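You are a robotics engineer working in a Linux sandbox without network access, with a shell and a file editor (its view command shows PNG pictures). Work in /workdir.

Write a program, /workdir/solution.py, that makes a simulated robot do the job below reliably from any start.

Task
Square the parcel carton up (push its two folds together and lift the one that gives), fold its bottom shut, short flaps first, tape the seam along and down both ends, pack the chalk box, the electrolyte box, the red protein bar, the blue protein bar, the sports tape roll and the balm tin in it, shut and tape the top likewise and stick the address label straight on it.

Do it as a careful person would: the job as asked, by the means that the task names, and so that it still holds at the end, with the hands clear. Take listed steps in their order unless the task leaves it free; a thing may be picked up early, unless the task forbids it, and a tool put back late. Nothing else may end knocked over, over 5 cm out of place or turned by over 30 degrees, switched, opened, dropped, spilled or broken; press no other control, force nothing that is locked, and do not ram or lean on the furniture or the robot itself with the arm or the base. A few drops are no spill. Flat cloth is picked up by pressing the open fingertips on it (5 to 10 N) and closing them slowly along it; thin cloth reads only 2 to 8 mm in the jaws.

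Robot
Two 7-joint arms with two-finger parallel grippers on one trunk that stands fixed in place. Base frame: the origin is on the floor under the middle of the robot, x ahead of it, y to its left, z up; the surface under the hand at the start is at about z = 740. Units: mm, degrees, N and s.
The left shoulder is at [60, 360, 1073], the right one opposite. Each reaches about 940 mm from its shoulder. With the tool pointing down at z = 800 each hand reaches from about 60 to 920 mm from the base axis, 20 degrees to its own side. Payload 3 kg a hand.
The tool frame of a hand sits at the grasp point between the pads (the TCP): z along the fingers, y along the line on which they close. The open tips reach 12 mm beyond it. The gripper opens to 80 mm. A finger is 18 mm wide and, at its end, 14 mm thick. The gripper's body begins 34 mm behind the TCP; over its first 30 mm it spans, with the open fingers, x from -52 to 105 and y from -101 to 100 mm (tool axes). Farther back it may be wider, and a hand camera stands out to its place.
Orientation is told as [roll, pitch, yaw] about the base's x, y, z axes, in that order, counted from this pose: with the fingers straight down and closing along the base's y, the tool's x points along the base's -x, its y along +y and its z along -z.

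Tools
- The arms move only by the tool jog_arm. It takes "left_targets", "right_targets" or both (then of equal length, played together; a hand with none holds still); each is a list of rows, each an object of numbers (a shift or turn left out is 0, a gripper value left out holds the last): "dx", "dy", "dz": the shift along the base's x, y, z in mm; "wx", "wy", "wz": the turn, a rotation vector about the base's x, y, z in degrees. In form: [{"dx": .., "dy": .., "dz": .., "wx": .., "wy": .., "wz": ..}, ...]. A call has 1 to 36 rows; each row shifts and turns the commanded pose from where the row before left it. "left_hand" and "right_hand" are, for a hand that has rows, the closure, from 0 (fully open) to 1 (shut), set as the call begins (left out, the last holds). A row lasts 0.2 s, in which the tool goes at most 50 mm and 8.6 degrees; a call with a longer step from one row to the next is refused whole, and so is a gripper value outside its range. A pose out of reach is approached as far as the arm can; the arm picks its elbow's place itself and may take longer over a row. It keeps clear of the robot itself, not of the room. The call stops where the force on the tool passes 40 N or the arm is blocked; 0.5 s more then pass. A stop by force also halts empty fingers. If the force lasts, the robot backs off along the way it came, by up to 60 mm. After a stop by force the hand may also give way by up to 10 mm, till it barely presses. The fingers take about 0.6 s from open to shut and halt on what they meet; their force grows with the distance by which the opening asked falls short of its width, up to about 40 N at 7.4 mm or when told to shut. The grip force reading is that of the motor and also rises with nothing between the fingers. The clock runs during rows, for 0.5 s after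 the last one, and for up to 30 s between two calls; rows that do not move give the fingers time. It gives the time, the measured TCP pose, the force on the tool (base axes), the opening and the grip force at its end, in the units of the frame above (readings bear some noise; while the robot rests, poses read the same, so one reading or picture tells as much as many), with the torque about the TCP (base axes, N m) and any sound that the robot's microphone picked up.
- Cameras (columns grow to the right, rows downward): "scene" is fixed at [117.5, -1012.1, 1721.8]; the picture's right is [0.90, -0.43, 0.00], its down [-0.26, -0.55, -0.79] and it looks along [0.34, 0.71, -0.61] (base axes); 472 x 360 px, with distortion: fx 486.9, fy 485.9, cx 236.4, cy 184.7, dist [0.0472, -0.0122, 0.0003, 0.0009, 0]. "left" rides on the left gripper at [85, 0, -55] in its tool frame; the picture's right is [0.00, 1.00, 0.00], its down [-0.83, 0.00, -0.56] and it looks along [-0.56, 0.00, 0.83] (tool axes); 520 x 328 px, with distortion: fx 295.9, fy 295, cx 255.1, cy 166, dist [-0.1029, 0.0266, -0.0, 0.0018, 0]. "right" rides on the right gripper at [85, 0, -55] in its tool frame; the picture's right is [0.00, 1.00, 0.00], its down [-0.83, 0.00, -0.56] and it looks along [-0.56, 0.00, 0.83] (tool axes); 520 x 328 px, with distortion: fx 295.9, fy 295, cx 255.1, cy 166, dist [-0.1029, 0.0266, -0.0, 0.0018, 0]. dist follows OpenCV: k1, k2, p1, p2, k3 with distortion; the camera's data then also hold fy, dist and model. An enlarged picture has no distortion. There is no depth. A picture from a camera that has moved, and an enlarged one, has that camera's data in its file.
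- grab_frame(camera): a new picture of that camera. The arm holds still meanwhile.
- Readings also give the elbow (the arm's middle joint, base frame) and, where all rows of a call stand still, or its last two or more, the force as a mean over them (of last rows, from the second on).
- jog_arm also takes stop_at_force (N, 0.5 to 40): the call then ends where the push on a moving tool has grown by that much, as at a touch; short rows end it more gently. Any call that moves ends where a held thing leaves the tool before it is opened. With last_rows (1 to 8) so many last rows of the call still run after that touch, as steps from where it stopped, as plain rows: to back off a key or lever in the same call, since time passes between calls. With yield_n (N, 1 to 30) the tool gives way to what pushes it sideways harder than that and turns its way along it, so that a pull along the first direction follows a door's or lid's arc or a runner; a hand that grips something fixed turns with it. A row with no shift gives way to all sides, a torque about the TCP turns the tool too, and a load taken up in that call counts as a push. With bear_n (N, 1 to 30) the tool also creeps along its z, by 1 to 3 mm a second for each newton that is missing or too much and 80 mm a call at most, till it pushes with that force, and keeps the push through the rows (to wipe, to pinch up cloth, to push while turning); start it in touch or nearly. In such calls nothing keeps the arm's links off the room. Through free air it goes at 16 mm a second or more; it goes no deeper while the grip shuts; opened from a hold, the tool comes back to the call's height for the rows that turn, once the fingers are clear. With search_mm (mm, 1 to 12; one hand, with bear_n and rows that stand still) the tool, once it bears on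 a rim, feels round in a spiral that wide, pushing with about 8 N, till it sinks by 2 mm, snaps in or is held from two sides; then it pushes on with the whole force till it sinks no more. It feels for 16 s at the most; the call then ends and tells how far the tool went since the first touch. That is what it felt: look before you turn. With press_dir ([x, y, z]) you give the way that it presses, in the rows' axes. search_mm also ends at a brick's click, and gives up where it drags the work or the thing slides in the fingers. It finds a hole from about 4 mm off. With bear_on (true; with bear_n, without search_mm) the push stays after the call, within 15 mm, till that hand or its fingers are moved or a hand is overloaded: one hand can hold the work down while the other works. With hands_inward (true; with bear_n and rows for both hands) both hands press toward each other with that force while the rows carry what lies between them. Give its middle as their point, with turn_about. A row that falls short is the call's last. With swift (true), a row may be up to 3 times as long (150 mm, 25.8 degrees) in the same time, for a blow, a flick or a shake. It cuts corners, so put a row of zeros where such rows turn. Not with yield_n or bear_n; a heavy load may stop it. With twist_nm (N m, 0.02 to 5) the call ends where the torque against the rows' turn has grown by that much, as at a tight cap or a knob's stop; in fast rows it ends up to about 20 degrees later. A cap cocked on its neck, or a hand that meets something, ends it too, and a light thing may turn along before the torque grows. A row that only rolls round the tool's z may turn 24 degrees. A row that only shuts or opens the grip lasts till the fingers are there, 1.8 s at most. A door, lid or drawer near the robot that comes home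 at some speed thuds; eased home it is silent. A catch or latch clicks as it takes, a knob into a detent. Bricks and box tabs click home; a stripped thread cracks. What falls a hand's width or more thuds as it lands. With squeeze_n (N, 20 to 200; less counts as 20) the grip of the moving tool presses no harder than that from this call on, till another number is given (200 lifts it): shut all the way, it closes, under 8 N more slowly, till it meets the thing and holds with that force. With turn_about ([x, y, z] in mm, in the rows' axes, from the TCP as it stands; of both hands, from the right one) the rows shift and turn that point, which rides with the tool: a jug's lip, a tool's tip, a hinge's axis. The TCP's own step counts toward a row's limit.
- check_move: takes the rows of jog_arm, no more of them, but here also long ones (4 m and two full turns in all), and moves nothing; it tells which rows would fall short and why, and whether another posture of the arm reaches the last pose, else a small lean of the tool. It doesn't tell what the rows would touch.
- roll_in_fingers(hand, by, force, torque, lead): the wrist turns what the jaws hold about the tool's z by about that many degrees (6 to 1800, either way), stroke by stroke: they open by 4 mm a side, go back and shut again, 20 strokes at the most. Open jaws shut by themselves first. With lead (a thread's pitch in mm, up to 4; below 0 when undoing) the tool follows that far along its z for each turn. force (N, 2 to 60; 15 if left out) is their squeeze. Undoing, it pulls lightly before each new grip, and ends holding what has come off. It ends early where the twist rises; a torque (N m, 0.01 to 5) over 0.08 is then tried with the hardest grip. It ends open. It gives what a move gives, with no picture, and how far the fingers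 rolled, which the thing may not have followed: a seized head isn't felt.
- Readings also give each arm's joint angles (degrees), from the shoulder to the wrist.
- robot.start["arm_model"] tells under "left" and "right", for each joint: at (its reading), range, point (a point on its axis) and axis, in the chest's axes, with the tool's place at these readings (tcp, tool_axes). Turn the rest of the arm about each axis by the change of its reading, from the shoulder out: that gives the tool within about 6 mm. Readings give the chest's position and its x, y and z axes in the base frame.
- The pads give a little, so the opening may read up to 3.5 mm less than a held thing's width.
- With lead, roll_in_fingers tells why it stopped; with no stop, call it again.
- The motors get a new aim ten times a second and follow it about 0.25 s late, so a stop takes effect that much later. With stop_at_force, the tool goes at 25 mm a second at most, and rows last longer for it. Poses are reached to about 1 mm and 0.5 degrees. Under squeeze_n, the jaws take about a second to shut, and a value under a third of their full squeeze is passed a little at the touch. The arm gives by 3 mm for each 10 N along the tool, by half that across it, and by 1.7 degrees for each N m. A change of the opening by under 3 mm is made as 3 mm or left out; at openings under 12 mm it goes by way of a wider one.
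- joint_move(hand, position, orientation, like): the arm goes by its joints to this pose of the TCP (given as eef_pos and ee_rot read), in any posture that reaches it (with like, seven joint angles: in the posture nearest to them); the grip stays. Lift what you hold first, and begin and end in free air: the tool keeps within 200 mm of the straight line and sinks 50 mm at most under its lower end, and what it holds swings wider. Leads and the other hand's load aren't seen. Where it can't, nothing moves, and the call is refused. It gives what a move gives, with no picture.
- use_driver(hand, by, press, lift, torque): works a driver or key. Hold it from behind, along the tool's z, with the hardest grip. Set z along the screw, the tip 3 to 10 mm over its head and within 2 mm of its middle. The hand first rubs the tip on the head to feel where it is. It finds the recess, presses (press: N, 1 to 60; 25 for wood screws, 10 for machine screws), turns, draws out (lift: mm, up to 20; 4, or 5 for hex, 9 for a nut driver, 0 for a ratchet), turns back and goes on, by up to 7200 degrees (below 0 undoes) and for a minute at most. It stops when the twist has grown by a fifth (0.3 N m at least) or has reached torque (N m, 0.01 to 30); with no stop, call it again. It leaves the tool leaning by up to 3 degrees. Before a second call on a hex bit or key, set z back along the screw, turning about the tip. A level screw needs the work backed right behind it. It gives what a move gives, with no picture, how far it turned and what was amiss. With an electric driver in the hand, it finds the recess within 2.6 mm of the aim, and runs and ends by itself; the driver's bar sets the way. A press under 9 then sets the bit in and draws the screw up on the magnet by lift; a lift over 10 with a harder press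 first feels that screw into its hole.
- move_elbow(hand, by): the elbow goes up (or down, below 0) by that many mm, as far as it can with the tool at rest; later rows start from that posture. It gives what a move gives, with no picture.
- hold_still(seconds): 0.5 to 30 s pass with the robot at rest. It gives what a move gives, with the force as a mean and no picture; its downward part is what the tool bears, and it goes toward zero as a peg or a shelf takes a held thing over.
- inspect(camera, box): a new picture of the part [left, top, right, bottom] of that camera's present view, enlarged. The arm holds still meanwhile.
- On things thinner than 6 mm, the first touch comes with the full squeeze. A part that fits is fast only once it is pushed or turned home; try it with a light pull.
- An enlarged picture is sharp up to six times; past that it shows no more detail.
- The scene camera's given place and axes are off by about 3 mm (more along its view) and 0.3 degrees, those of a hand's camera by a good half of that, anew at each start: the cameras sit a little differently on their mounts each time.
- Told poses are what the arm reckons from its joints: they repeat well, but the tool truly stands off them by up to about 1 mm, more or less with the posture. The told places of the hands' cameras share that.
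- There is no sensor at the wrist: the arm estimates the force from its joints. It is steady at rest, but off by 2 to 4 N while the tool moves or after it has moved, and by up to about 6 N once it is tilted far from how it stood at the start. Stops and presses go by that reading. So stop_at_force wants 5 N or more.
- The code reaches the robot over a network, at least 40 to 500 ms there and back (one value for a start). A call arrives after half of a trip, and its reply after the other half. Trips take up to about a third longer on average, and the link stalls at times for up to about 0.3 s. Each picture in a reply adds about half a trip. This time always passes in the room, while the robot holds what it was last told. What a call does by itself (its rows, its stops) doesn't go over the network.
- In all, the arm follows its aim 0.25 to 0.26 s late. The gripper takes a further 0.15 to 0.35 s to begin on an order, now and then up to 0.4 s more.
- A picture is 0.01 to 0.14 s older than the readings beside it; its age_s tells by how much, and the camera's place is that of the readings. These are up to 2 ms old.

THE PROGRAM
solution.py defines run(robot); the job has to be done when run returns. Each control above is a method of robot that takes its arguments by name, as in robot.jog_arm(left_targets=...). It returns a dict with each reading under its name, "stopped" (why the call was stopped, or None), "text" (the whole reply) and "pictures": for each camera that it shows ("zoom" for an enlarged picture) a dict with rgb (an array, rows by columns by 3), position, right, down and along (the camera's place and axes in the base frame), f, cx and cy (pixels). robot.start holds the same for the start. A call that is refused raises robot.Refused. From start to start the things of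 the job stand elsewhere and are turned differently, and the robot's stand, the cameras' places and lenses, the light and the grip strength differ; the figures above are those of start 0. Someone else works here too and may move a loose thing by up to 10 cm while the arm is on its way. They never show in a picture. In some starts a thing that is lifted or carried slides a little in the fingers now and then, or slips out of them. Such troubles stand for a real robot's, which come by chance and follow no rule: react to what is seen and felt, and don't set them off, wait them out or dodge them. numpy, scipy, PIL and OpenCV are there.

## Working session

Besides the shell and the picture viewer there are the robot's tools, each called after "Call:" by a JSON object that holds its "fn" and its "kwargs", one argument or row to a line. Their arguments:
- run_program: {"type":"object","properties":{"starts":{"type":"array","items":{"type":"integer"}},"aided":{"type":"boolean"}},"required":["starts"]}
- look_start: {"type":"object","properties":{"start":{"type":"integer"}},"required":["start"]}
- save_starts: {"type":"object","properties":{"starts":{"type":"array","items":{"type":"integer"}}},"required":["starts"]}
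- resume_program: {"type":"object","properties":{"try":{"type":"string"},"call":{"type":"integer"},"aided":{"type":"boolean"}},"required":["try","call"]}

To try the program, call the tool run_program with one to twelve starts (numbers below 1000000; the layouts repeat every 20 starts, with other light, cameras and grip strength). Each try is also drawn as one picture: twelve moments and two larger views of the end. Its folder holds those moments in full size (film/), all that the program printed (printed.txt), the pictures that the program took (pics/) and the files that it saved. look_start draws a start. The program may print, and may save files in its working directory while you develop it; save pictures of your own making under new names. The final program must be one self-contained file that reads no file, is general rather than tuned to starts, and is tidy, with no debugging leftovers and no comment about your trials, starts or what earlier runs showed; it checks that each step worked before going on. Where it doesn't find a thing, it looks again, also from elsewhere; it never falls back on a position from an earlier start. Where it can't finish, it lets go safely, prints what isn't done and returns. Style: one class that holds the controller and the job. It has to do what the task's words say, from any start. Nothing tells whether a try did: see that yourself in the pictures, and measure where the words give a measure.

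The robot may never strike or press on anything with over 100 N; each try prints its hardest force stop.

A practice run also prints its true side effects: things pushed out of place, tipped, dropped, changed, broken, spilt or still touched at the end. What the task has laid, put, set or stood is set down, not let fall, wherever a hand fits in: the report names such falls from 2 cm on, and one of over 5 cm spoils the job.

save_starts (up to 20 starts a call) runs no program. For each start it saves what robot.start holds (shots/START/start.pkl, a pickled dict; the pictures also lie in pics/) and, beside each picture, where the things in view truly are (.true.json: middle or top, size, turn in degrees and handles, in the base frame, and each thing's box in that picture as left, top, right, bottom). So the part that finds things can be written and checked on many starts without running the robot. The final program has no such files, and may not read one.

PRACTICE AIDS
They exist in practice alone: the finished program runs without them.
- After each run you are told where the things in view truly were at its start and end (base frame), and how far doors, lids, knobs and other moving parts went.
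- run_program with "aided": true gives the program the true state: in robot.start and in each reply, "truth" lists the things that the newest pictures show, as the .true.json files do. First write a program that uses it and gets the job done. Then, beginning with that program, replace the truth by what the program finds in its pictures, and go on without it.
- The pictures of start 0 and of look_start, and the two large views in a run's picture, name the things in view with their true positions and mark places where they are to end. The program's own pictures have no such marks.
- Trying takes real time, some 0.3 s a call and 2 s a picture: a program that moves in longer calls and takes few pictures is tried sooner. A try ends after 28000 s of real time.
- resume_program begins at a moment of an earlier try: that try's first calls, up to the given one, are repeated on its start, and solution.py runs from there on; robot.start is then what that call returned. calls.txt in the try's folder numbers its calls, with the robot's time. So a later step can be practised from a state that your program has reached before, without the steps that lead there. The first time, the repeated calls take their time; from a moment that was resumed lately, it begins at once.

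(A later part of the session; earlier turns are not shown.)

Call:
{"fn": "run_program", "kwargs": {
  "starts": [242,245,246,228,232,235,237,239,241,243],
  "aided": true
}}

```text
start 242: the program ran to its end; ended at 1343 s after 726 calls; force stops 1, the hardest at 51 N; side effects: none; picture: runs/107_start242/film.png
truly, at the start (base frame, mm): parcel carton middle [638.0, 65.0, 742.0], turned -90.0 degrees; chalk box middle [781.0, 230.0, 757.0], turned -137.0 degrees; parcel carton inside top [593.0, 65.0, 828.0], turned -90.0 degrees; electrolyte box middle [664.0, 394.0, 753.0], turned -116.0 degrees; red protein bar middle [500.0, 233.0, 749.0], turned -135.0 degrees; blue protein bar middle [462.0, 345.0, 749.0], turned 85.0 degrees; sports tape roll middle [777.0, 352.0, 752.0], turned -139.0 degrees; balm tin middle [608.0, 276.0, 751.0], turned 174.0 degrees; address label middle [713.0, -465.0, 815.0], turned -90.0 degrees; parcel carton back bottom flap middle [544.0, -105.0, 752.0], turned to 0.0 degrees (shut 90.0, open 0.0); parcel carton right bottom flap middle [548.0, -140.0, 745.0], turned to -0.0 degrees (shut 90.0, open 0.0); parcel carton front bottom flap middle [544.0, 65.0, 742.0], turned to 0.0 degrees (shut 90.0, open 0.0); parcel carton back wall middle [638.0, -105.0, 752.0], turned to 178.0 degrees (shut 90.0, open 0.0); parcel carton left bottom flap middle [548.0, 100.0, 749.0], turned to 0.0 degrees (shut 90.0, open 0.0); parcel carton right wall middle [638.0, -140.0, 745.0], turned to 2.0 degrees (shut 90.0, open 0.0); parcel carton left wall middle [638.0, 100.0, 749.0], turned to 2.0 degrees (shut 90.0, open 0.0)
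truly, at the end (base frame, mm): parcel carton middle [668.0, 19.0, 792.0], turned -62.0 degrees; address label middle [553.0, -43.0, 845.0], turned 28.0 degrees
truly, parts that move: parcel carton back bottom flap turns from 90 (shut) to 0 (open) degrees: 0 at the start, -2.7 to 90.3 on the way, 90 at the end; parcel carton right bottom flap turns from 90 (shut) to 0 (open) degrees: -0 at the start, -0.2 to 118.7 on the way, 89.7 at the end; parcel carton front bottom flap turns from 90 (shut) to 0 (open) degrees: 0 at the start, -2.7 to 90.3 on the way, 90 at the end; parcel carton back wall turns from 90 (shut) to 0 (open) degrees: 178 at the start, 47 to 178 on the way, 90.1 at the end; parcel carton left bottom flap turns from 90 (shut) to 0 (open) degrees: 0 at the start, -0.3 to 120.2 on the way, 89.7 at the end; parcel carton right wall turns from 90 (shut) to 0 (open) degrees: 2 at the start, 2 to 133 on the way, 89.9 at the end; parcel carton left wall turns from 90 (shut) to 0 (open) degrees: 2 at the start, 2 to 133 on the way, 89.9 at the end; parcel carton back top flap turns from 90 (shut) to 0 (open) degrees: 0 at the start, -1.4 to 90.3 on the way, 90.2 at the end
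Trouble in trying to pack the blue protein bar: test
Trouble in trying to pack the balm tin: test
The parcel is packed, taped and labelled.

start 245: the program ran to its end; ended at 1600 s after 733 calls; force stops 1, the hardest at 48 N; side effects: none; picture: runs/107_start245/film.png
truly, at the start (base frame, mm): parcel carton middle [620.0, 30.0, 742.0], turned -96.0 degrees; chalk box middle [808.0, 212.0, 757.0], turned 80.0 degrees; parcel carton inside top [575.0, 35.0, 828.0], turned -96.0 degrees; electrolyte box middle [538.0, 422.0, 753.0], turned -69.0 degrees; red protein bar middle [535.0, 228.0, 749.0], turned 115.0 degrees; blue protein bar middle [708.0, 267.0, 749.0], turned -101.0 degrees; sports tape roll middle [645.0, 424.0, 752.0], turned -83.0 degrees; balm tin middle [727.0, 390.0, 751.0], turned 159.0 degrees; address label middle [633.0, -514.0, 815.0], turned -107.0 degrees; parcel carton back bottom flap middle [508.0, -129.0, 752.0], turned to 0.0 degrees (shut 90.0, open 0.0); parcel carton front bottom flap middle [526.0, 40.0, 742.0], turned to 0.0 degrees (shut 90.0, open 0.0); parcel carton back wall middle [602.0, -139.0, 752.0], turned to 178.0 degrees (shut 90.0, open 0.0); parcel carton left bottom flap middle [534.0, 74.0, 749.0], turned to 0.0 degrees (shut 90.0, open 0.0); parcel carton left wall middle [623.0, 65.0, 749.0], turned to 2.0 degrees (shut 90.0, open 0.0); parcel carton back top flap middle [695.0, -149.0, 752.0], turned to 0.0 degrees (shut 90.0, open 0.0); parcel carton front top flap middle [713.0, 20.0, 742.0], turned to 0.0 degrees (shut 90.0, open 0.0)
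truly, at the end (base frame, mm): parcel carton middle [663.0, 4.0, 792.0], turned -62.0 degrees; address label middle [547.0, -57.0, 845.0], turned 28.0 degrees
truly, parts that move: parcel carton back bottom flap turns from 90 (shut) to 0 (open) degrees: 0 at the start, -2.1 to 90.3 on the way, 90 at the end; parcel carton front bottom flap turns from 90 (shut) to 0 (open) degrees: 0 at the start, -1.9 to 90.3 on the way, 90 at the end; parcel carton back wall turns from 90 (shut) to 0 (open) degrees: 178 at the start, 46.5 to 178 on the way, 90.1 at the end; parcel carton left bottom flap turns from 90 (shut) to 0 (open) degrees: 0 at the start, -0.7 to 120.5 on the way, 89.7 at the end; parcel carton left wall turns from 90 (shut) to 0 (open) degrees: 2 at the start, 2 to 133.5 on the way, 89.9 at the end; parcel carton back top flap turns from 90 (shut) to 0 (open) degrees: 0 at the start, -1.9 to 90.3 on the way, 90.2 at the end; parcel carton front top flap turns from 90 (shut) to 0 (open) degrees: 0 at the start, -1.7 to 90.3 on the way, 90.2 at the end; parcel carton right wall turns from 90 (shut) to 0 (open) degrees: 2 at the start, 2 to 133.5 on the way, 89.9 at the end
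Trouble in trying to pack the electrolyte box: test
Trouble in trying to pack the balm tin: test
The parcel is packed, taped and labelled.

start 246: the program ran to its end; ended at 1496 s after 781 calls; force stops 1, the hardest at 47 N; side effects: none; picture: runs/107_start246/film.png
truly, at the start (base frame, mm): parcel carton middle [438.0, 65.0, 742.0], turned -90.0 degrees; chalk box middle [661.0, 186.0, 757.0], turned 110.0 degrees; parcel carton inside top [393.0, 65.0, 828.0], turned -90.0 degrees; electrolyte box middle [588.0, 417.0, 753.0], turned 66.0 degrees; red protein bar middle [304.0, 367.0, 749.0], turned 71.0 degrees; blue protein bar middle [439.0, 227.0, 749.0], turned 19.0 degrees; sports tape roll middle [598.0, 275.0, 752.0], turned 23.0 degrees; balm tin middle [440.0, 392.0, 751.0], turned -114.0 degrees; leaflet middle [807.0, -25.0, 873.0], turned -90.0 degrees; parcel carton back top flap middle [532.0, -105.0, 752.0], turned to 0.0 degrees (shut 90.0, open 0.0); parcel carton front top flap middle [532.0, 65.0, 742.0], turned to 0.0 degrees (shut 90.0, open 0.0); parcel carton left top flap middle [528.0, 100.0, 749.0], turned to 0.0 degrees (shut 90.0, open 0.0); parcel carton left wall middle [438.0, 100.0, 749.0], turned to 2.0 degrees (shut 90.0, open 0.0); parcel carton back wall middle [438.0, -105.0, 752.0], turned to 178.0 degrees (shut 90.0, open 0.0); parcel carton left bottom flap middle [348.0, 100.0, 749.0], turned to 0.0 degrees (shut 90.0, open 0.0); parcel carton front bottom flap middle [344.0, 65.0, 742.0], turned to 0.0 degrees (shut 90.0, open 0.0)
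truly, at the end (base frame, mm): parcel carton middle [555.0, -7.0, 792.0], turned -63.0 degrees; address label middle [440.0, -67.0, 845.0], turned 28.0 degrees
truly, parts that move: parcel carton back top flap turns from 90 (shut) to 0 (open) degrees: 0 at the start, -2.2 to 90.3 on the way, 90.2 at the end; parcel carton front top flap turns from 90 (shut) to 0 (open) degrees: 0 at the start, -1.9 to 90.3 on the way, 90.2 at the end; parcel carton left top flap turns from 90 (shut) to 0 (open) degrees: 0 at the start, 0 to 120.5 on the way, 89.9 at the end; parcel carton left wall turns from 90 (shut) to 0 (open) degrees: 2 at the start, 2 to 90 on the way, 89.9 at the end; parcel carton back wall turns from 90 (shut) to 0 (open) degrees: 178 at the start, 47.6 to 178 on the way, 90.1 at the end; parcel carton left bottom flap turns from 90 (shut) to 0 (open) degrees: 0 at the start, 0 to 120.6 on the way, 89.7 at the end; parcel carton front bottom flap turns from 90 (shut) to 0 (open) degrees: 0 at the start, -2.7 to 90.3 on the way, 90 at the end; parcel carton right top flap turns from 90 (shut) to 0 (open) degrees: -0 at the start, -0 to 120.1 on the way, 89.9 at the end
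Trouble in trying to pack the blue protein bar: test
Trouble in trying to pack the balm tin: test
The parcel is packed, taped and labelled.

start 228: the program ran to its end; ended at 1000 s after 619 calls; force stops 1, the hardest at 42 N; side effects: nut bar on the floor; nut bar was dropped, not set down; picture: runs/107_start228/film.png
truly, at the start (base frame, mm): parcel carton middle [661.0, 30.0, 742.0], turned -117.0 degrees; chalk box middle [561.0, 460.0, 757.0], turned -175.0 degrees; parcel carton inside top [621.0, 50.0, 828.0], turned -117.0 degrees; electrolyte box middle [722.0, 309.0, 753.0], turned 175.0 degrees; red protein bar middle [549.0, 341.0, 749.0], turned 23.0 degrees; blue protein bar middle [822.0, 171.0, 749.0], turned -81.0 degrees; sports tape roll middle [732.0, 475.0, 752.0], turned 108.0 degrees; balm tin middle [500.0, 251.0, 751.0], turned -15.0 degrees; address label middle [794.0, -465.0, 815.0], turned -93.0 degrees; parcel carton back wall middle [584.0, -121.0, 752.0], turned to 178.0 degrees (shut 90.0, open 0.0); parcel carton back bottom flap middle [500.0, -79.0, 752.0], turned to 0.0 degrees (shut 90.0, open 0.0); parcel carton right wall middle [568.0, -153.0, 745.0], turned to 2.0 degrees (shut 90.0, open 0.0); parcel carton right bottom flap middle [488.0, -112.0, 745.0], turned to -0.0 degrees (shut 90.0, open 0.0); parcel carton back top flap middle [667.0, -164.0, 752.0], turned to 0.0 degrees (shut 90.0, open 0.0); parcel carton right top flap middle [648.0, -193.0, 745.0], turned to -0.0 degrees (shut 90.0, open 0.0); parcel carton front bottom flap middle [577.0, 73.0, 742.0], turned to 0.0 degrees (shut 90.0, open 0.0)
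truly, at the end (base frame, mm): parcel carton middle [660.0, -7.0, 792.0], turned -63.0 degrees; chalk box middle [625.0, -26.0, 761.0], turned -152.0 degrees; parcel carton inside top [583.0, -46.0, 748.0], turned -63.0 degrees; electrolyte box middle [548.0, -62.0, 757.0], turned 27.0 degrees; blue protein bar middle [843.0, 207.0, 749.0], turned -68.0 degrees; sports tape roll middle [732.0, 475.0, 752.0], turned 108.0 degrees; balm tin middle [500.0, 251.0, 751.0], turned -15.0 degrees; address label middle [794.0, -465.0, 815.0], turned -93.0 degrees; parcel carton left top flap middle [528.0, 62.0, 882.0], turned to 0.0 degrees (shut 90.0, open 0.0); parcel carton right top flap middle [638.0, -155.0, 882.0], turned to -0.0 degrees (shut 90.0, open 0.0); parcel carton back top flap middle [505.0, -86.0, 886.0], turned to 0.3 degrees (shut 90.0, open 0.0)
truly, parts that move: parcel carton back wall turns from 90 (shut) to 0 (open) degrees: 178 at the start, 47.4 to 178 on the way, 90.1 at the end; parcel carton back bottom flap turns from 90 (shut) to 0 (open) degrees: 0 at the start, -2.1 to 90.3 on the way, 90.2 at the end; parcel carton right wall turns from 90 (shut) to 0 (open) degrees: 2 at the start, 2 to 132.6 on the way, 89.9 at the end; parcel carton right bottom flap turns from 90 (shut) to 0 (open) degrees: -0 at the start, -0 to 120.5 on the way, 89.9 at the end; parcel carton back top flap turns from 90 (shut) to 0 (open) degrees: 0 at the start, 0 to 1.5 on the way, 0.3 at the end; parcel carton right top flap turns from 90 (shut) to 0 (open) degrees: -0 at the start, -0 to -0 on the way, -0 at the end; parcel carton front bottom flap turns from 90 (shut) to 0 (open) degrees: 0 at the start, -1.3 to 90.3 on the way, 90.2 at the end; parcel carton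 left wall turns from 90 (shut) to 0 (open) degrees: 2 at the start, 2 to 132.6 on the way, 89.9 at the end
Trouble in trying to pack the red protein bar: test
Trouble in trying to pack the red protein bar: the red protein bar is not to be found
Trouble in trying to pack the red protein bar: the red protein bar is not to be found
Trouble in trying to pack the red protein bar: the red protein bar is not to be found
Trouble in trying to pack the red protein bar: the red protein bar is not to be found
Trouble in trying to pack the red protein bar: the red protein bar is not to be found
Not done: pack the red protein bar, pack the blue protein bar, pack the sports tape roll, pack the balm tin, fold the top shut, tape the top, take the label, stick the label on, put the tape gun back.

start 232: the program ran to its end; ended at 1336 s after 733 calls; force stops 1, the hardest at 46 N; side effects: none; picture: runs/107_start232/film.png
truly, at the start (base frame, mm): parcel carton middle [588.0, 37.0, 742.0], turned -81.0 degrees; chalk box middle [737.0, 275.0, 757.0], turned -23.0 degrees; parcel carton inside top [544.0, 30.0, 828.0], turned -81.0 degrees; electrolyte box middle [505.0, 341.0, 753.0], turned -173.0 degrees; red protein bar middle [508.0, 217.0, 749.0], turned 21.0 degrees; blue protein bar middle [616.0, 245.0, 749.0], turned -115.0 degrees; sports tape roll middle [565.0, 428.0, 752.0], turned -73.0 degrees; balm tin middle [877.0, 270.0, 751.0], turned 40.0 degrees; address label middle [777.0, -461.0, 815.0], turned -122.0 degrees; red tape gun middle [682.0, -299.0, 769.0], turned 4.0 degrees; parcel carton back wall middle [616.0, -131.0, 752.0], turned to 178.0 degrees (shut 90.0, open 0.0); parcel carton right wall middle [622.0, -165.0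, 745.0], turned to 2.0 degrees (shut 90.0, open 0.0); parcel carton back top flap middle [708.0, -115.0, 752.0], turned to 0.0 degrees (shut 90.0, open 0.0); parcel carton right bottom flap middle [533.0, -180.0, 745.0], turned to -0.0 degrees (shut 90.0, open 0.0); parcel carton back bottom flap middle [523.0, -146.0, 752.0], turned to 0.0 degrees (shut 90.0, open 0.0); parcel carton left bottom flap middle [493.0, 57.0, 749.0], turned to 0.0 degrees (shut 90.0, open 0.0)
truly, at the end (base frame, mm): parcel carton middle [665.0, 16.0, 792.0], turned -62.0 degrees; address label middle [551.0, -50.0, 845.0], turned 29.0 degrees
truly, parts that move: parcel carton back wall turns from 90 (shut) to 0 (open) degrees: 178 at the start, 47.2 to 178 on the way, 90.1 at the end; parcel carton right wall turns from 90 (shut) to 0 (open) degrees: 2 at the start, 2 to 132.8 on the way, 89.9 at the end; parcel carton back top flap turns from 90 (shut) to 0 (open) degrees: 0 at the start, -1.7 to 90.3 on the way, 89.6 at the end; parcel carton right bottom flap turns from 90 (shut) to 0 (open) degrees: -0 at the start, -0.1 to 120.4 on the way, 89.7 at the end; parcel carton back bottom flap turns from 90 (shut) to 0 (open) degrees: 0 at the start, -2.4 to 90.3 on the way, 90 at the end; parcel carton left bottom flap turns from 90 (shut) to 0 (open) degrees: 0 at the start, 0 to 120.5 on the way, 89.7 at the end; parcel carton left wall turns from 90 (shut) to 0 (open) degrees: 2 at the start, 2 to 132.8 on the way, 89.9 at the end; parcel carton front bottom flap turns from 90 (shut) to 0 (open) degrees: 0 at the start, -2.2 to 90.3 on the way, 90 at the end
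Trouble in trying to pack the sports tape roll: test
Trouble in trying to pack the balm tin: test
The parcel is packed, taped and labelled.

start 235: the program ran to its end; ended at 1805 s after 828 calls; force stops 1, the hardest at 44 N; side effects: none; picture: runs/107_start235/film.png
truly, at the start (base frame, mm): parcel carton middle [551.0, -26.0, 742.0], turned -58.0 degrees; chalk box middle [803.0, 107.0, 757.0], turned -80.0 degrees; parcel carton inside top [513.0, -50.0, 828.0], turned -58.0 degrees; electrolyte box middle [591.0, 251.0, 753.0], turned 12.0 degrees; red protein bar middle [687.0, 169.0, 749.0], turned -88.0 degrees; blue protein bar middle [665.0, 428.0, 749.0], turned -173.0 degrees; sports tape roll middle [441.0, 266.0, 752.0], turned 55.0 degrees; balm tin middle [491.0, 371.0, 751.0], turned 150.0 degrees; address label middle [545.0, -510.0, 815.0], turned -111.0 degrees; parcel carton back bottom flap middle [561.0, -220.0, 752.0], turned to 0.0 degrees (shut 90.0, open 0.0); parcel carton back wall middle [641.0, -171.0, 752.0], turned to 178.0 degrees (shut 90.0, open 0.0); parcel carton right bottom flap middle [583.0, -248.0, 745.0], turned to -0.0 degrees (shut 90.0, open 0.0); parcel carton left top flap middle [609.0, 51.0, 749.0], turned to 0.0 degrees (shut 90.0, open 0.0); red tape gun middle [673.0, -353.0, 769.0], turned 3.0 degrees; parcel carton front top flap middle [631.0, 23.0, 742.0], turned to 0.0 degrees (shut 90.0, open 0.0); parcel carton back top flap middle [720.0, -122.0, 752.0], turned to 0.0 degrees (shut 90.0, open 0.0)
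truly, at the end (base frame, mm): parcel carton middle [609.0, -5.0, 792.0], turned -62.0 degrees; address label middle [492.0, -65.0, 845.0], turned 28.0 degrees
truly, parts that move: parcel carton back bottom flap turns from 90 (shut) to 0 (open) degrees: 0 at the start, -2.2 to 90.3 on the way, 90 at the end; parcel carton back wall turns from 90 (shut) to 0 (open) degrees: 178 at the start, 47.2 to 178 on the way, 90.1 at the end; parcel carton right bottom flap turns from 90 (shut) to 0 (open) degrees: -0 at the start, -0.5 to 119.6 on the way, 89.7 at the end; parcel carton left top flap turns from 90 (shut) to 0 (open) degrees: 0 at the start, 0 to 120 on the way, 89.9 at the end; parcel carton front top flap turns from 90 (shut) to 0 (open) degrees: 0 at the start, -1.8 to 90.3 on the way, 90.2 at the end; parcel carton back top flap turns from 90 (shut) to 0 (open) degrees: 0 at the start, -2.9 to 90.3 on the way, 90.2 at the end; parcel carton left wall turns from 90 (shut) to 0 (open) degrees: 2 at the start, 2 to 132.8 on the way, 89.9 at the end; parcel carton left bottom flap turns from 90 (shut) to 0 (open) degrees: 0 at the start, -0.2 to 120.3 on the way, 89.7 at the end
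Trouble in trying to pack the electrolyte box: test
Trouble in trying to pack the balm tin: test
The parcel is packed, taped and labelled.

start 237: the program ran to its end; ended at 1431 s after 793 calls; force stops 1, the hardest at 48 N; side effects: none; picture: runs/107_start237/film.png
truly, at the start (base frame, mm): parcel carton middle [537.0, 99.0, 742.0], turned -93.0 degrees; chalk box middle [700.0, 521.0, 757.0], turned 96.0 degrees; parcel carton inside top [492.0, 101.0, 828.0], turned -93.0 degrees; electrolyte box middle [640.0, 416.0, 753.0], turned 168.0 degrees; red protein bar middle [500.0, 342.0, 749.0], turned -165.0 degrees; blue protein bar middle [442.0, 434.0, 749.0], turned -62.0 degrees; sports tape roll middle [656.0, 265.0, 752.0], turned -57.0 degrees; balm tin middle [532.0, 481.0, 751.0], turned 86.0 degrees; address label middle [645.0, -463.0, 815.0], turned -73.0 degrees; parcel carton back wall middle [527.0, -71.0, 752.0], turned to 178.0 degrees (shut 90.0, open 0.0); parcel carton back bottom flap middle [433.0, -65.0, 752.0], turned to 0.0 degrees (shut 90.0, open 0.0); parcel carton right wall middle [525.0, -106.0, 745.0], turned to 2.0 degrees (shut 90.0, open 0.0); parcel carton back top flap middle [620.0, -76.0, 752.0], turned to 0.0 degrees (shut 90.0, open 0.0); parcel carton right bottom flap middle [435.0, -101.0, 745.0], turned to -0.0 degrees (shut 90.0, open 0.0); parcel carton right top flap middle [614.0, -111.0, 745.0], turned to -0.0 degrees (shut 90.0, open 0.0); parcel carton left wall middle [539.0, 134.0, 749.0], turned to 2.0 degrees (shut 90.0, open 0.0)
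truly, at the end (base frame, mm): parcel carton middle [618.0, 12.0, 792.0], turned -62.0 degrees; address label middle [504.0, -49.0, 845.0], turned 28.0 degrees
truly, parts that move: parcel carton back wall turns from 90 (shut) to 0 (open) degrees: 178 at the start, 47.3 to 178 on the way, 90.1 at the end; parcel carton back bottom flap turns from 90 (shut) to 0 (open) degrees: 0 at the start, -2.4 to 90.3 on the way, 90 at the end; parcel carton right wall turns from 90 (shut) to 0 (open) degrees: 2 at the start, 2 to 132.7 on the way, 89.9 at the end; parcel carton back top flap turns from 90 (shut) to 0 (open) degrees: 0 at the start, -2.8 to 90.3 on the way, 90.2 at the end; parcel carton right bottom flap turns from 90 (shut) to 0 (open) degrees: -0 at the start, -0 to 120.4 on the way, 89.7 at the end; parcel carton right top flap turns from 90 (shut) to 0 (open) degrees: -0 at the start, -0 to 120.2 on the way, 89.9 at the end; parcel carton left wall turns from 90 (shut) to 0 (open) degrees: 2 at the start, 2 to 132.7 on the way, 89.9 at the end; parcel carton left top flap turns from 90 (shut) to 0 (open) degrees: 0 at the start, 0 to 118.7 on the way, 89.9 at the end
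Trouble in trying to pack the electrolyte box: test
Trouble in trying to pack the balm tin: test
Trouble in trying to pack the balm tin: it does not go down
The parcel is packed, taped and labelled.

start 239: the program ran to its end; ended at 1531 s after 681 calls; force stops 1, the hardest at 48 N; side effects: none; picture: runs/107_start239/film.png
truly, at the start (base frame, mm): parcel carton middle [531.0, 112.0, 742.0], turned -79.0 degrees; chalk box middle [748.0, 205.0, 757.0], turned -147.0 degrees; parcel carton inside top [487.0, 103.0, 828.0], turned -79.0 degrees; electrolyte box middle [423.0, 409.0, 753.0], turned 93.0 degrees; red protein bar middle [402.0, 268.0, 749.0], turned -124.0 degrees; blue protein bar middle [639.0, 383.0, 749.0], turned -178.0 degrees; sports tape roll middle [336.0, 393.0, 752.0], turned -133.0 degrees; balm tin middle [533.0, 442.0, 751.0], turned 87.0 degrees; address label middle [656.0, -490.0, 815.0], turned -85.0 degrees; parcel carton back bottom flap middle [473.0, -73.0, 752.0], turned to 0.0 degrees (shut 90.0, open 0.0); parcel carton back wall middle [565.0, -54.0, 752.0], turned to 178.0 degrees (shut 90.0, open 0.0); parcel carton right bottom flap middle [484.0, -107.0, 745.0], turned to -0.0 degrees (shut 90.0, open 0.0); parcel carton right wall middle [572.0, -89.0, 745.0], turned to 2.0 degrees (shut 90.0, open 0.0); parcel carton front bottom flap middle [439.0, 94.0, 742.0], turned to 0.0 degrees (shut 90.0, open 0.0); parcel carton back top flap middle [657.0, -36.0, 752.0], turned to 0.0 degrees (shut 90.0, open 0.0); parcel carton left bottom flap middle [436.0, 129.0, 749.0], turned to 0.0 degrees (shut 90.0, open 0.0)
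truly, at the end (base frame, mm): parcel carton middle [575.0, 4.0, 792.0], turned -63.0 degrees; address label middle [459.0, -55.0, 845.0], turned 27.0 degrees
truly, parts that move: parcel carton back bottom flap turns from 90 (shut) to 0 (open) degrees: 0 at the start, -2.1 to 90.3 on the way, 90 at the end; parcel carton back wall turns from 90 (shut) to 0 (open) degrees: 178 at the start, 46.9 to 178 on the way, 90.1 at the end; parcel carton right bottom flap turns from 90 (shut) to 0 (open) degrees: -0 at the start, -0.1 to 120.1 on the way, 89.7 at the end; parcel carton right wall turns from 90 (shut) to 0 (open) degrees: 2 at the start, 2 to 133.1 on the way, 89.9 at the end; parcel carton front bottom flap turns from 90 (shut) to 0 (open) degrees: 0 at the start, -2.4 to 90.3 on the way, 90 at the end; parcel carton back top flap turns from 90 (shut) to 0 (open) degrees: 0 at the start, -3.1 to 90.3 on the way, 90.2 at the end; parcel carton left bottom flap turns from 90 (shut) to 0 (open) degrees: 0 at the start, -0.1 to 120.1 on the way, 89.7 at the end; parcel carton left wall turns from 90 (shut) to 0 (open) degrees: 2 at the start, 2 to 133.1 on the way, 89.9 at the end
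Trouble in trying to pack the electrolyte box: test
The parcel is packed, taped and labelled.

start 241: the program ran to its end; ended at 1353 s after 785 calls; force stops 1, the hardest at 46 N; side effects: none; picture: runs/107_start241/film.png
truly, at the start (base frame, mm): parcel carton middle [546.0, 3.0, 742.0], turned -90.0 degrees; chalk box middle [511.0, 180.0, 757.0], turned -9.0 degrees; parcel carton inside top [501.0, 3.0, 828.0], turned -90.0 degrees; electrolyte box middle [708.0, 193.0, 753.0], turned 92.0 degrees; red protein bar middle [404.0, 189.0, 749.0], turned 68.0 degrees; blue protein bar middle [753.0, 55.0, 749.0], turned 24.0 degrees; sports tape roll middle [513.0, 303.0, 752.0], turned 113.0 degrees; balm tin middle [510.0, 398.0, 751.0], turned 117.0 degrees; address label middle [661.0, -542.0, 815.0], turned -101.0 degrees; parcel carton back wall middle [545.0, -167.0, 752.0], turned to 178.0 degrees (shut 90.0, open 0.0); parcel carton back bottom flap middle [451.0, -166.0, 752.0], turned to 0.0 degrees (shut 90.0, open 0.0); parcel carton right wall middle [545.0, -202.0, 745.0], turned to 2.0 degrees (shut 90.0, open 0.0); parcel carton right bottom flap middle [455.0, -202.0, 745.0], turned to -0.0 degrees (shut 90.0, open 0.0); parcel carton back top flap middle [639.0, -167.0, 752.0], turned to 0.0 degrees (shut 90.0, open 0.0); red tape gun middle [530.0, -363.0, 769.0], turned -13.0 degrees; parcel carton front bottom flap middle [452.0, 3.0, 742.0], turned to 0.0 degrees (shut 90.0, open 0.0)
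truly, at the end (base frame, mm): parcel carton middle [604.0, -12.0, 792.0], turned -62.0 degrees; address label middle [487.0, -72.0, 845.0], turned 28.0 degrees
truly, parts that move: parcel carton back wall turns from 90 (shut) to 0 (open) degrees: 178 at the start, 47 to 178 on the way, 90.1 at the end; parcel carton back bottom flap turns from 90 (shut) to 0 (open) degrees: 0 at the start, -2.1 to 90.3 on the way, 90 at the end; parcel carton right wall turns from 90 (shut) to 0 (open) degrees: 2 at the start, 2 to 133 on the way, 89.9 at the end; parcel carton right bottom flap turns from 90 (shut) to 0 (open) degrees: -0 at the start, -0 to 120.2 on the way, 89.7 at the end; parcel carton back top flap turns from 90 (shut) to 0 (open) degrees: 0 at the start, -2.7 to 90.3 on the way, 90.2 at the end; parcel carton front bottom flap turns from 90 (shut) to 0 (open) degrees: 0 at the start, -2.1 to 90.3 on the way, 90 at the end; parcel carton left bottom flap turns from 90 (shut) to 0 (open) degrees: 0 at the start, 0 to 119.7 on the way, 89.7 at the end; parcel carton left wall turns from 90 (shut) to 0 (open) degrees: 2 at the start, 2 to 133 on the way, 89.9 at the end
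Trouble in trying to pack the electrolyte box: test
Trouble in trying to pack the balm tin: test
The parcel is packed, taped and labelled.

start 243: the program ran to its end; ended at 1666 s after 830 calls; force stops 1, the hardest at 45 N; side effects: parcel gun is still touched; balm tin was dropped, not set down; balm tin was let fall 16 cm into its place; picture: runs/107_start243/film.png
truly, at the start (base frame, mm): parcel carton middle [602.0, 20.0, 742.0], turned -81.0 degrees; chalk box middle [758.0, 235.0, 757.0], turned 157.0 degrees; parcel carton inside top [558.0, 13.0, 828.0], turned -81.0 degrees; electrolyte box middle [404.0, 171.0, 753.0], turned -87.0 degrees; red protein bar middle [363.0, 53.0, 749.0], turned -101.0 degrees; blue protein bar middle [512.0, 212.0, 749.0], turned 79.0 degrees; sports tape roll middle [477.0, 374.0, 752.0], turned 87.0 degrees; balm tin middle [560.0, 391.0, 751.0], turned 105.0 degrees; address label middle [640.0, -514.0, 815.0], turned -85.0 degrees; parcel carton back wall middle [628.0, -148.0, 752.0], turned to 178.0 degrees (shut 90.0, open 0.0); parcel carton back top flap middle [721.0, -134.0, 752.0], turned to 0.0 degrees (shut 90.0, open 0.0); parcel carton back bottom flap middle [535.0, -162.0, 752.0], turned to 0.0 degrees (shut 90.0, open 0.0); leaflet middle [878.0, -144.0, 873.0], turned -84.0 degrees; red tape gun middle [586.0, -333.0, 769.0], turned -7.0 degrees; parcel carton front top flap middle [695.0, 34.0, 742.0], turned to 0.0 degrees (shut 90.0, open 0.0); parcel carton left wall middle [596.0, 55.0, 749.0], turned to 2.0 degrees (shut 90.0, open 0.0)
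truly, at the end (base frame, mm): parcel carton middle [615.0, 1.0, 792.0], turned -61.0 degrees; chalk box middle [581.0, -17.0, 761.0], turned -151.0 degrees; electrolyte box middle [505.0, -57.0, 757.0], turned -151.0 degrees; red protein bar middle [504.0, -56.0, 779.0], turned 29.0 degrees; blue protein bar middle [507.0, -56.0, 798.0], turned -151.0 degrees; sports tape roll middle [577.0, -19.0, 790.0], turned 77.0 degrees; balm tin middle [524.0, -299.0, 751.0], turned 51.0 degrees; address label middle [640.0, -514.0, 815.0], turned -85.0 degrees; red tape gun middle [588.0, -333.0, 769.0], turned -7.0 degrees; parcel carton right wall middle [597.0, -148.0, 792.0], turned to 89.9 degrees (shut 90.0, open 0.0); parcel carton right top flap middle [597.0, -148.0, 882.0], turned to 0.0 degrees (shut 90.0, open 0.0); parcel carton right bottom flap middle [577.0, -110.0, 746.0], turned to 89.8 degrees (shut 90.0, open 0.0); parcel carton back wall middle [463.0, -82.0, 792.0], turned to 90.1 degrees (shut 90.0, open 0.0); parcel carton back top flap middle [463.0, -82.0, 886.0], turned to 1.2 degrees (shut 90.0, open 0.0); parcel carton back bottom flap middle [501.0, -62.0, 742.0], turned to 90.1 degrees (shut 90.0, open 0.0); label feeder middle [666.0, -512.0, 777.0], turned -85.0 degrees
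truly, parts that move: parcel carton back wall turns from 90 (shut) to 0 (open) degrees: 178 at the start, 46.9 to 178 on the way, 90.1 at the end; parcel carton back top flap turns from 90 (shut) to 0 (open) degrees: 0 at the start, 0 to 1.9 on the way, 1.2 at the end; parcel carton back bottom flap turns from 90 (shut) to 0 (open) degrees: 0 at the start, -2.5 to 90.3 on the way, 90.1 at the end; parcel carton front top flap turns from 90 (shut) to 0 (open) degrees: 0 at the start, -2.3 to 1.6 on the way, -1.5 at the end; parcel carton left wall turns from 90 (shut) to 0 (open) degrees: 2 at the start, 2 to 133.1 on the way, 89.9 at the end; parcel carton left bottom flap turns from 90 (shut) to 0 (open) degrees: 0 at the start, -0.2 to 120.4 on the way, 89.8 at the end; parcel carton front bottom flap turns from 90 (shut) to 0 (open) degrees: 0 at the start, -2 to 90.3 on the way, 90.1 at the end; parcel carton right bottom flap turns from 90 (shut) to 0 (open) degrees: -0 at the start, -0.4 to 120.3 on the way, 89.8 at the end
Trouble in trying to pack the sports tape roll: test
Trouble in trying to pack the sports tape roll: it does not go down
Trouble in trying to pack the sports tape roll: it does not go down
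Trouble in trying to pack the sports tape roll: it does not go down
Trouble in trying to pack the balm tin: test
Trouble in trying to pack the balm tin: the balm tin does not stay in one place
Trouble in trying to pack the balm tin: the balm tin is not in the fingers
Trouble in trying to pack the balm tin: stopped in row 2 (right hand): the force on the tool changed by as much as was asked; the commanded pose now lies on the row's line, as far along as the tool got
Trouble in trying to pack the balm tin: stopped in row 3 (right hand): the force on the tool changed by as much as was asked; the commanded pose now lies on the row's line, as far along as the tool got
Trouble in trying to pack the balm tin: stopped in row 2 (right hand): the force on the tool changed by as much as was asked; the commanded pose now lies on the row's line, as far along as the tool got
```

```bash
cd /workdir && ls && wc -l src/*.py && ls keep | tail -5 && ls runs | tail -15
```

```text
chk
dev
keep
old
pics
runs
shots
solution.py
src
start0
   145 src/a_head.py
    97 src/b_arm.py
   375 src/c_see.py
  1369 src/d_job.py
  1986 total
090_start138
090_start139
final_16a.py
final_18a.py
final_19a.py
104_start244
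104_start245
104_start246
105_start232
106_start232
107_start228
107_start232
107_start235
107_start237
107_start239
107_start241
107_start242
107_start243
107_start245
107_start246
```

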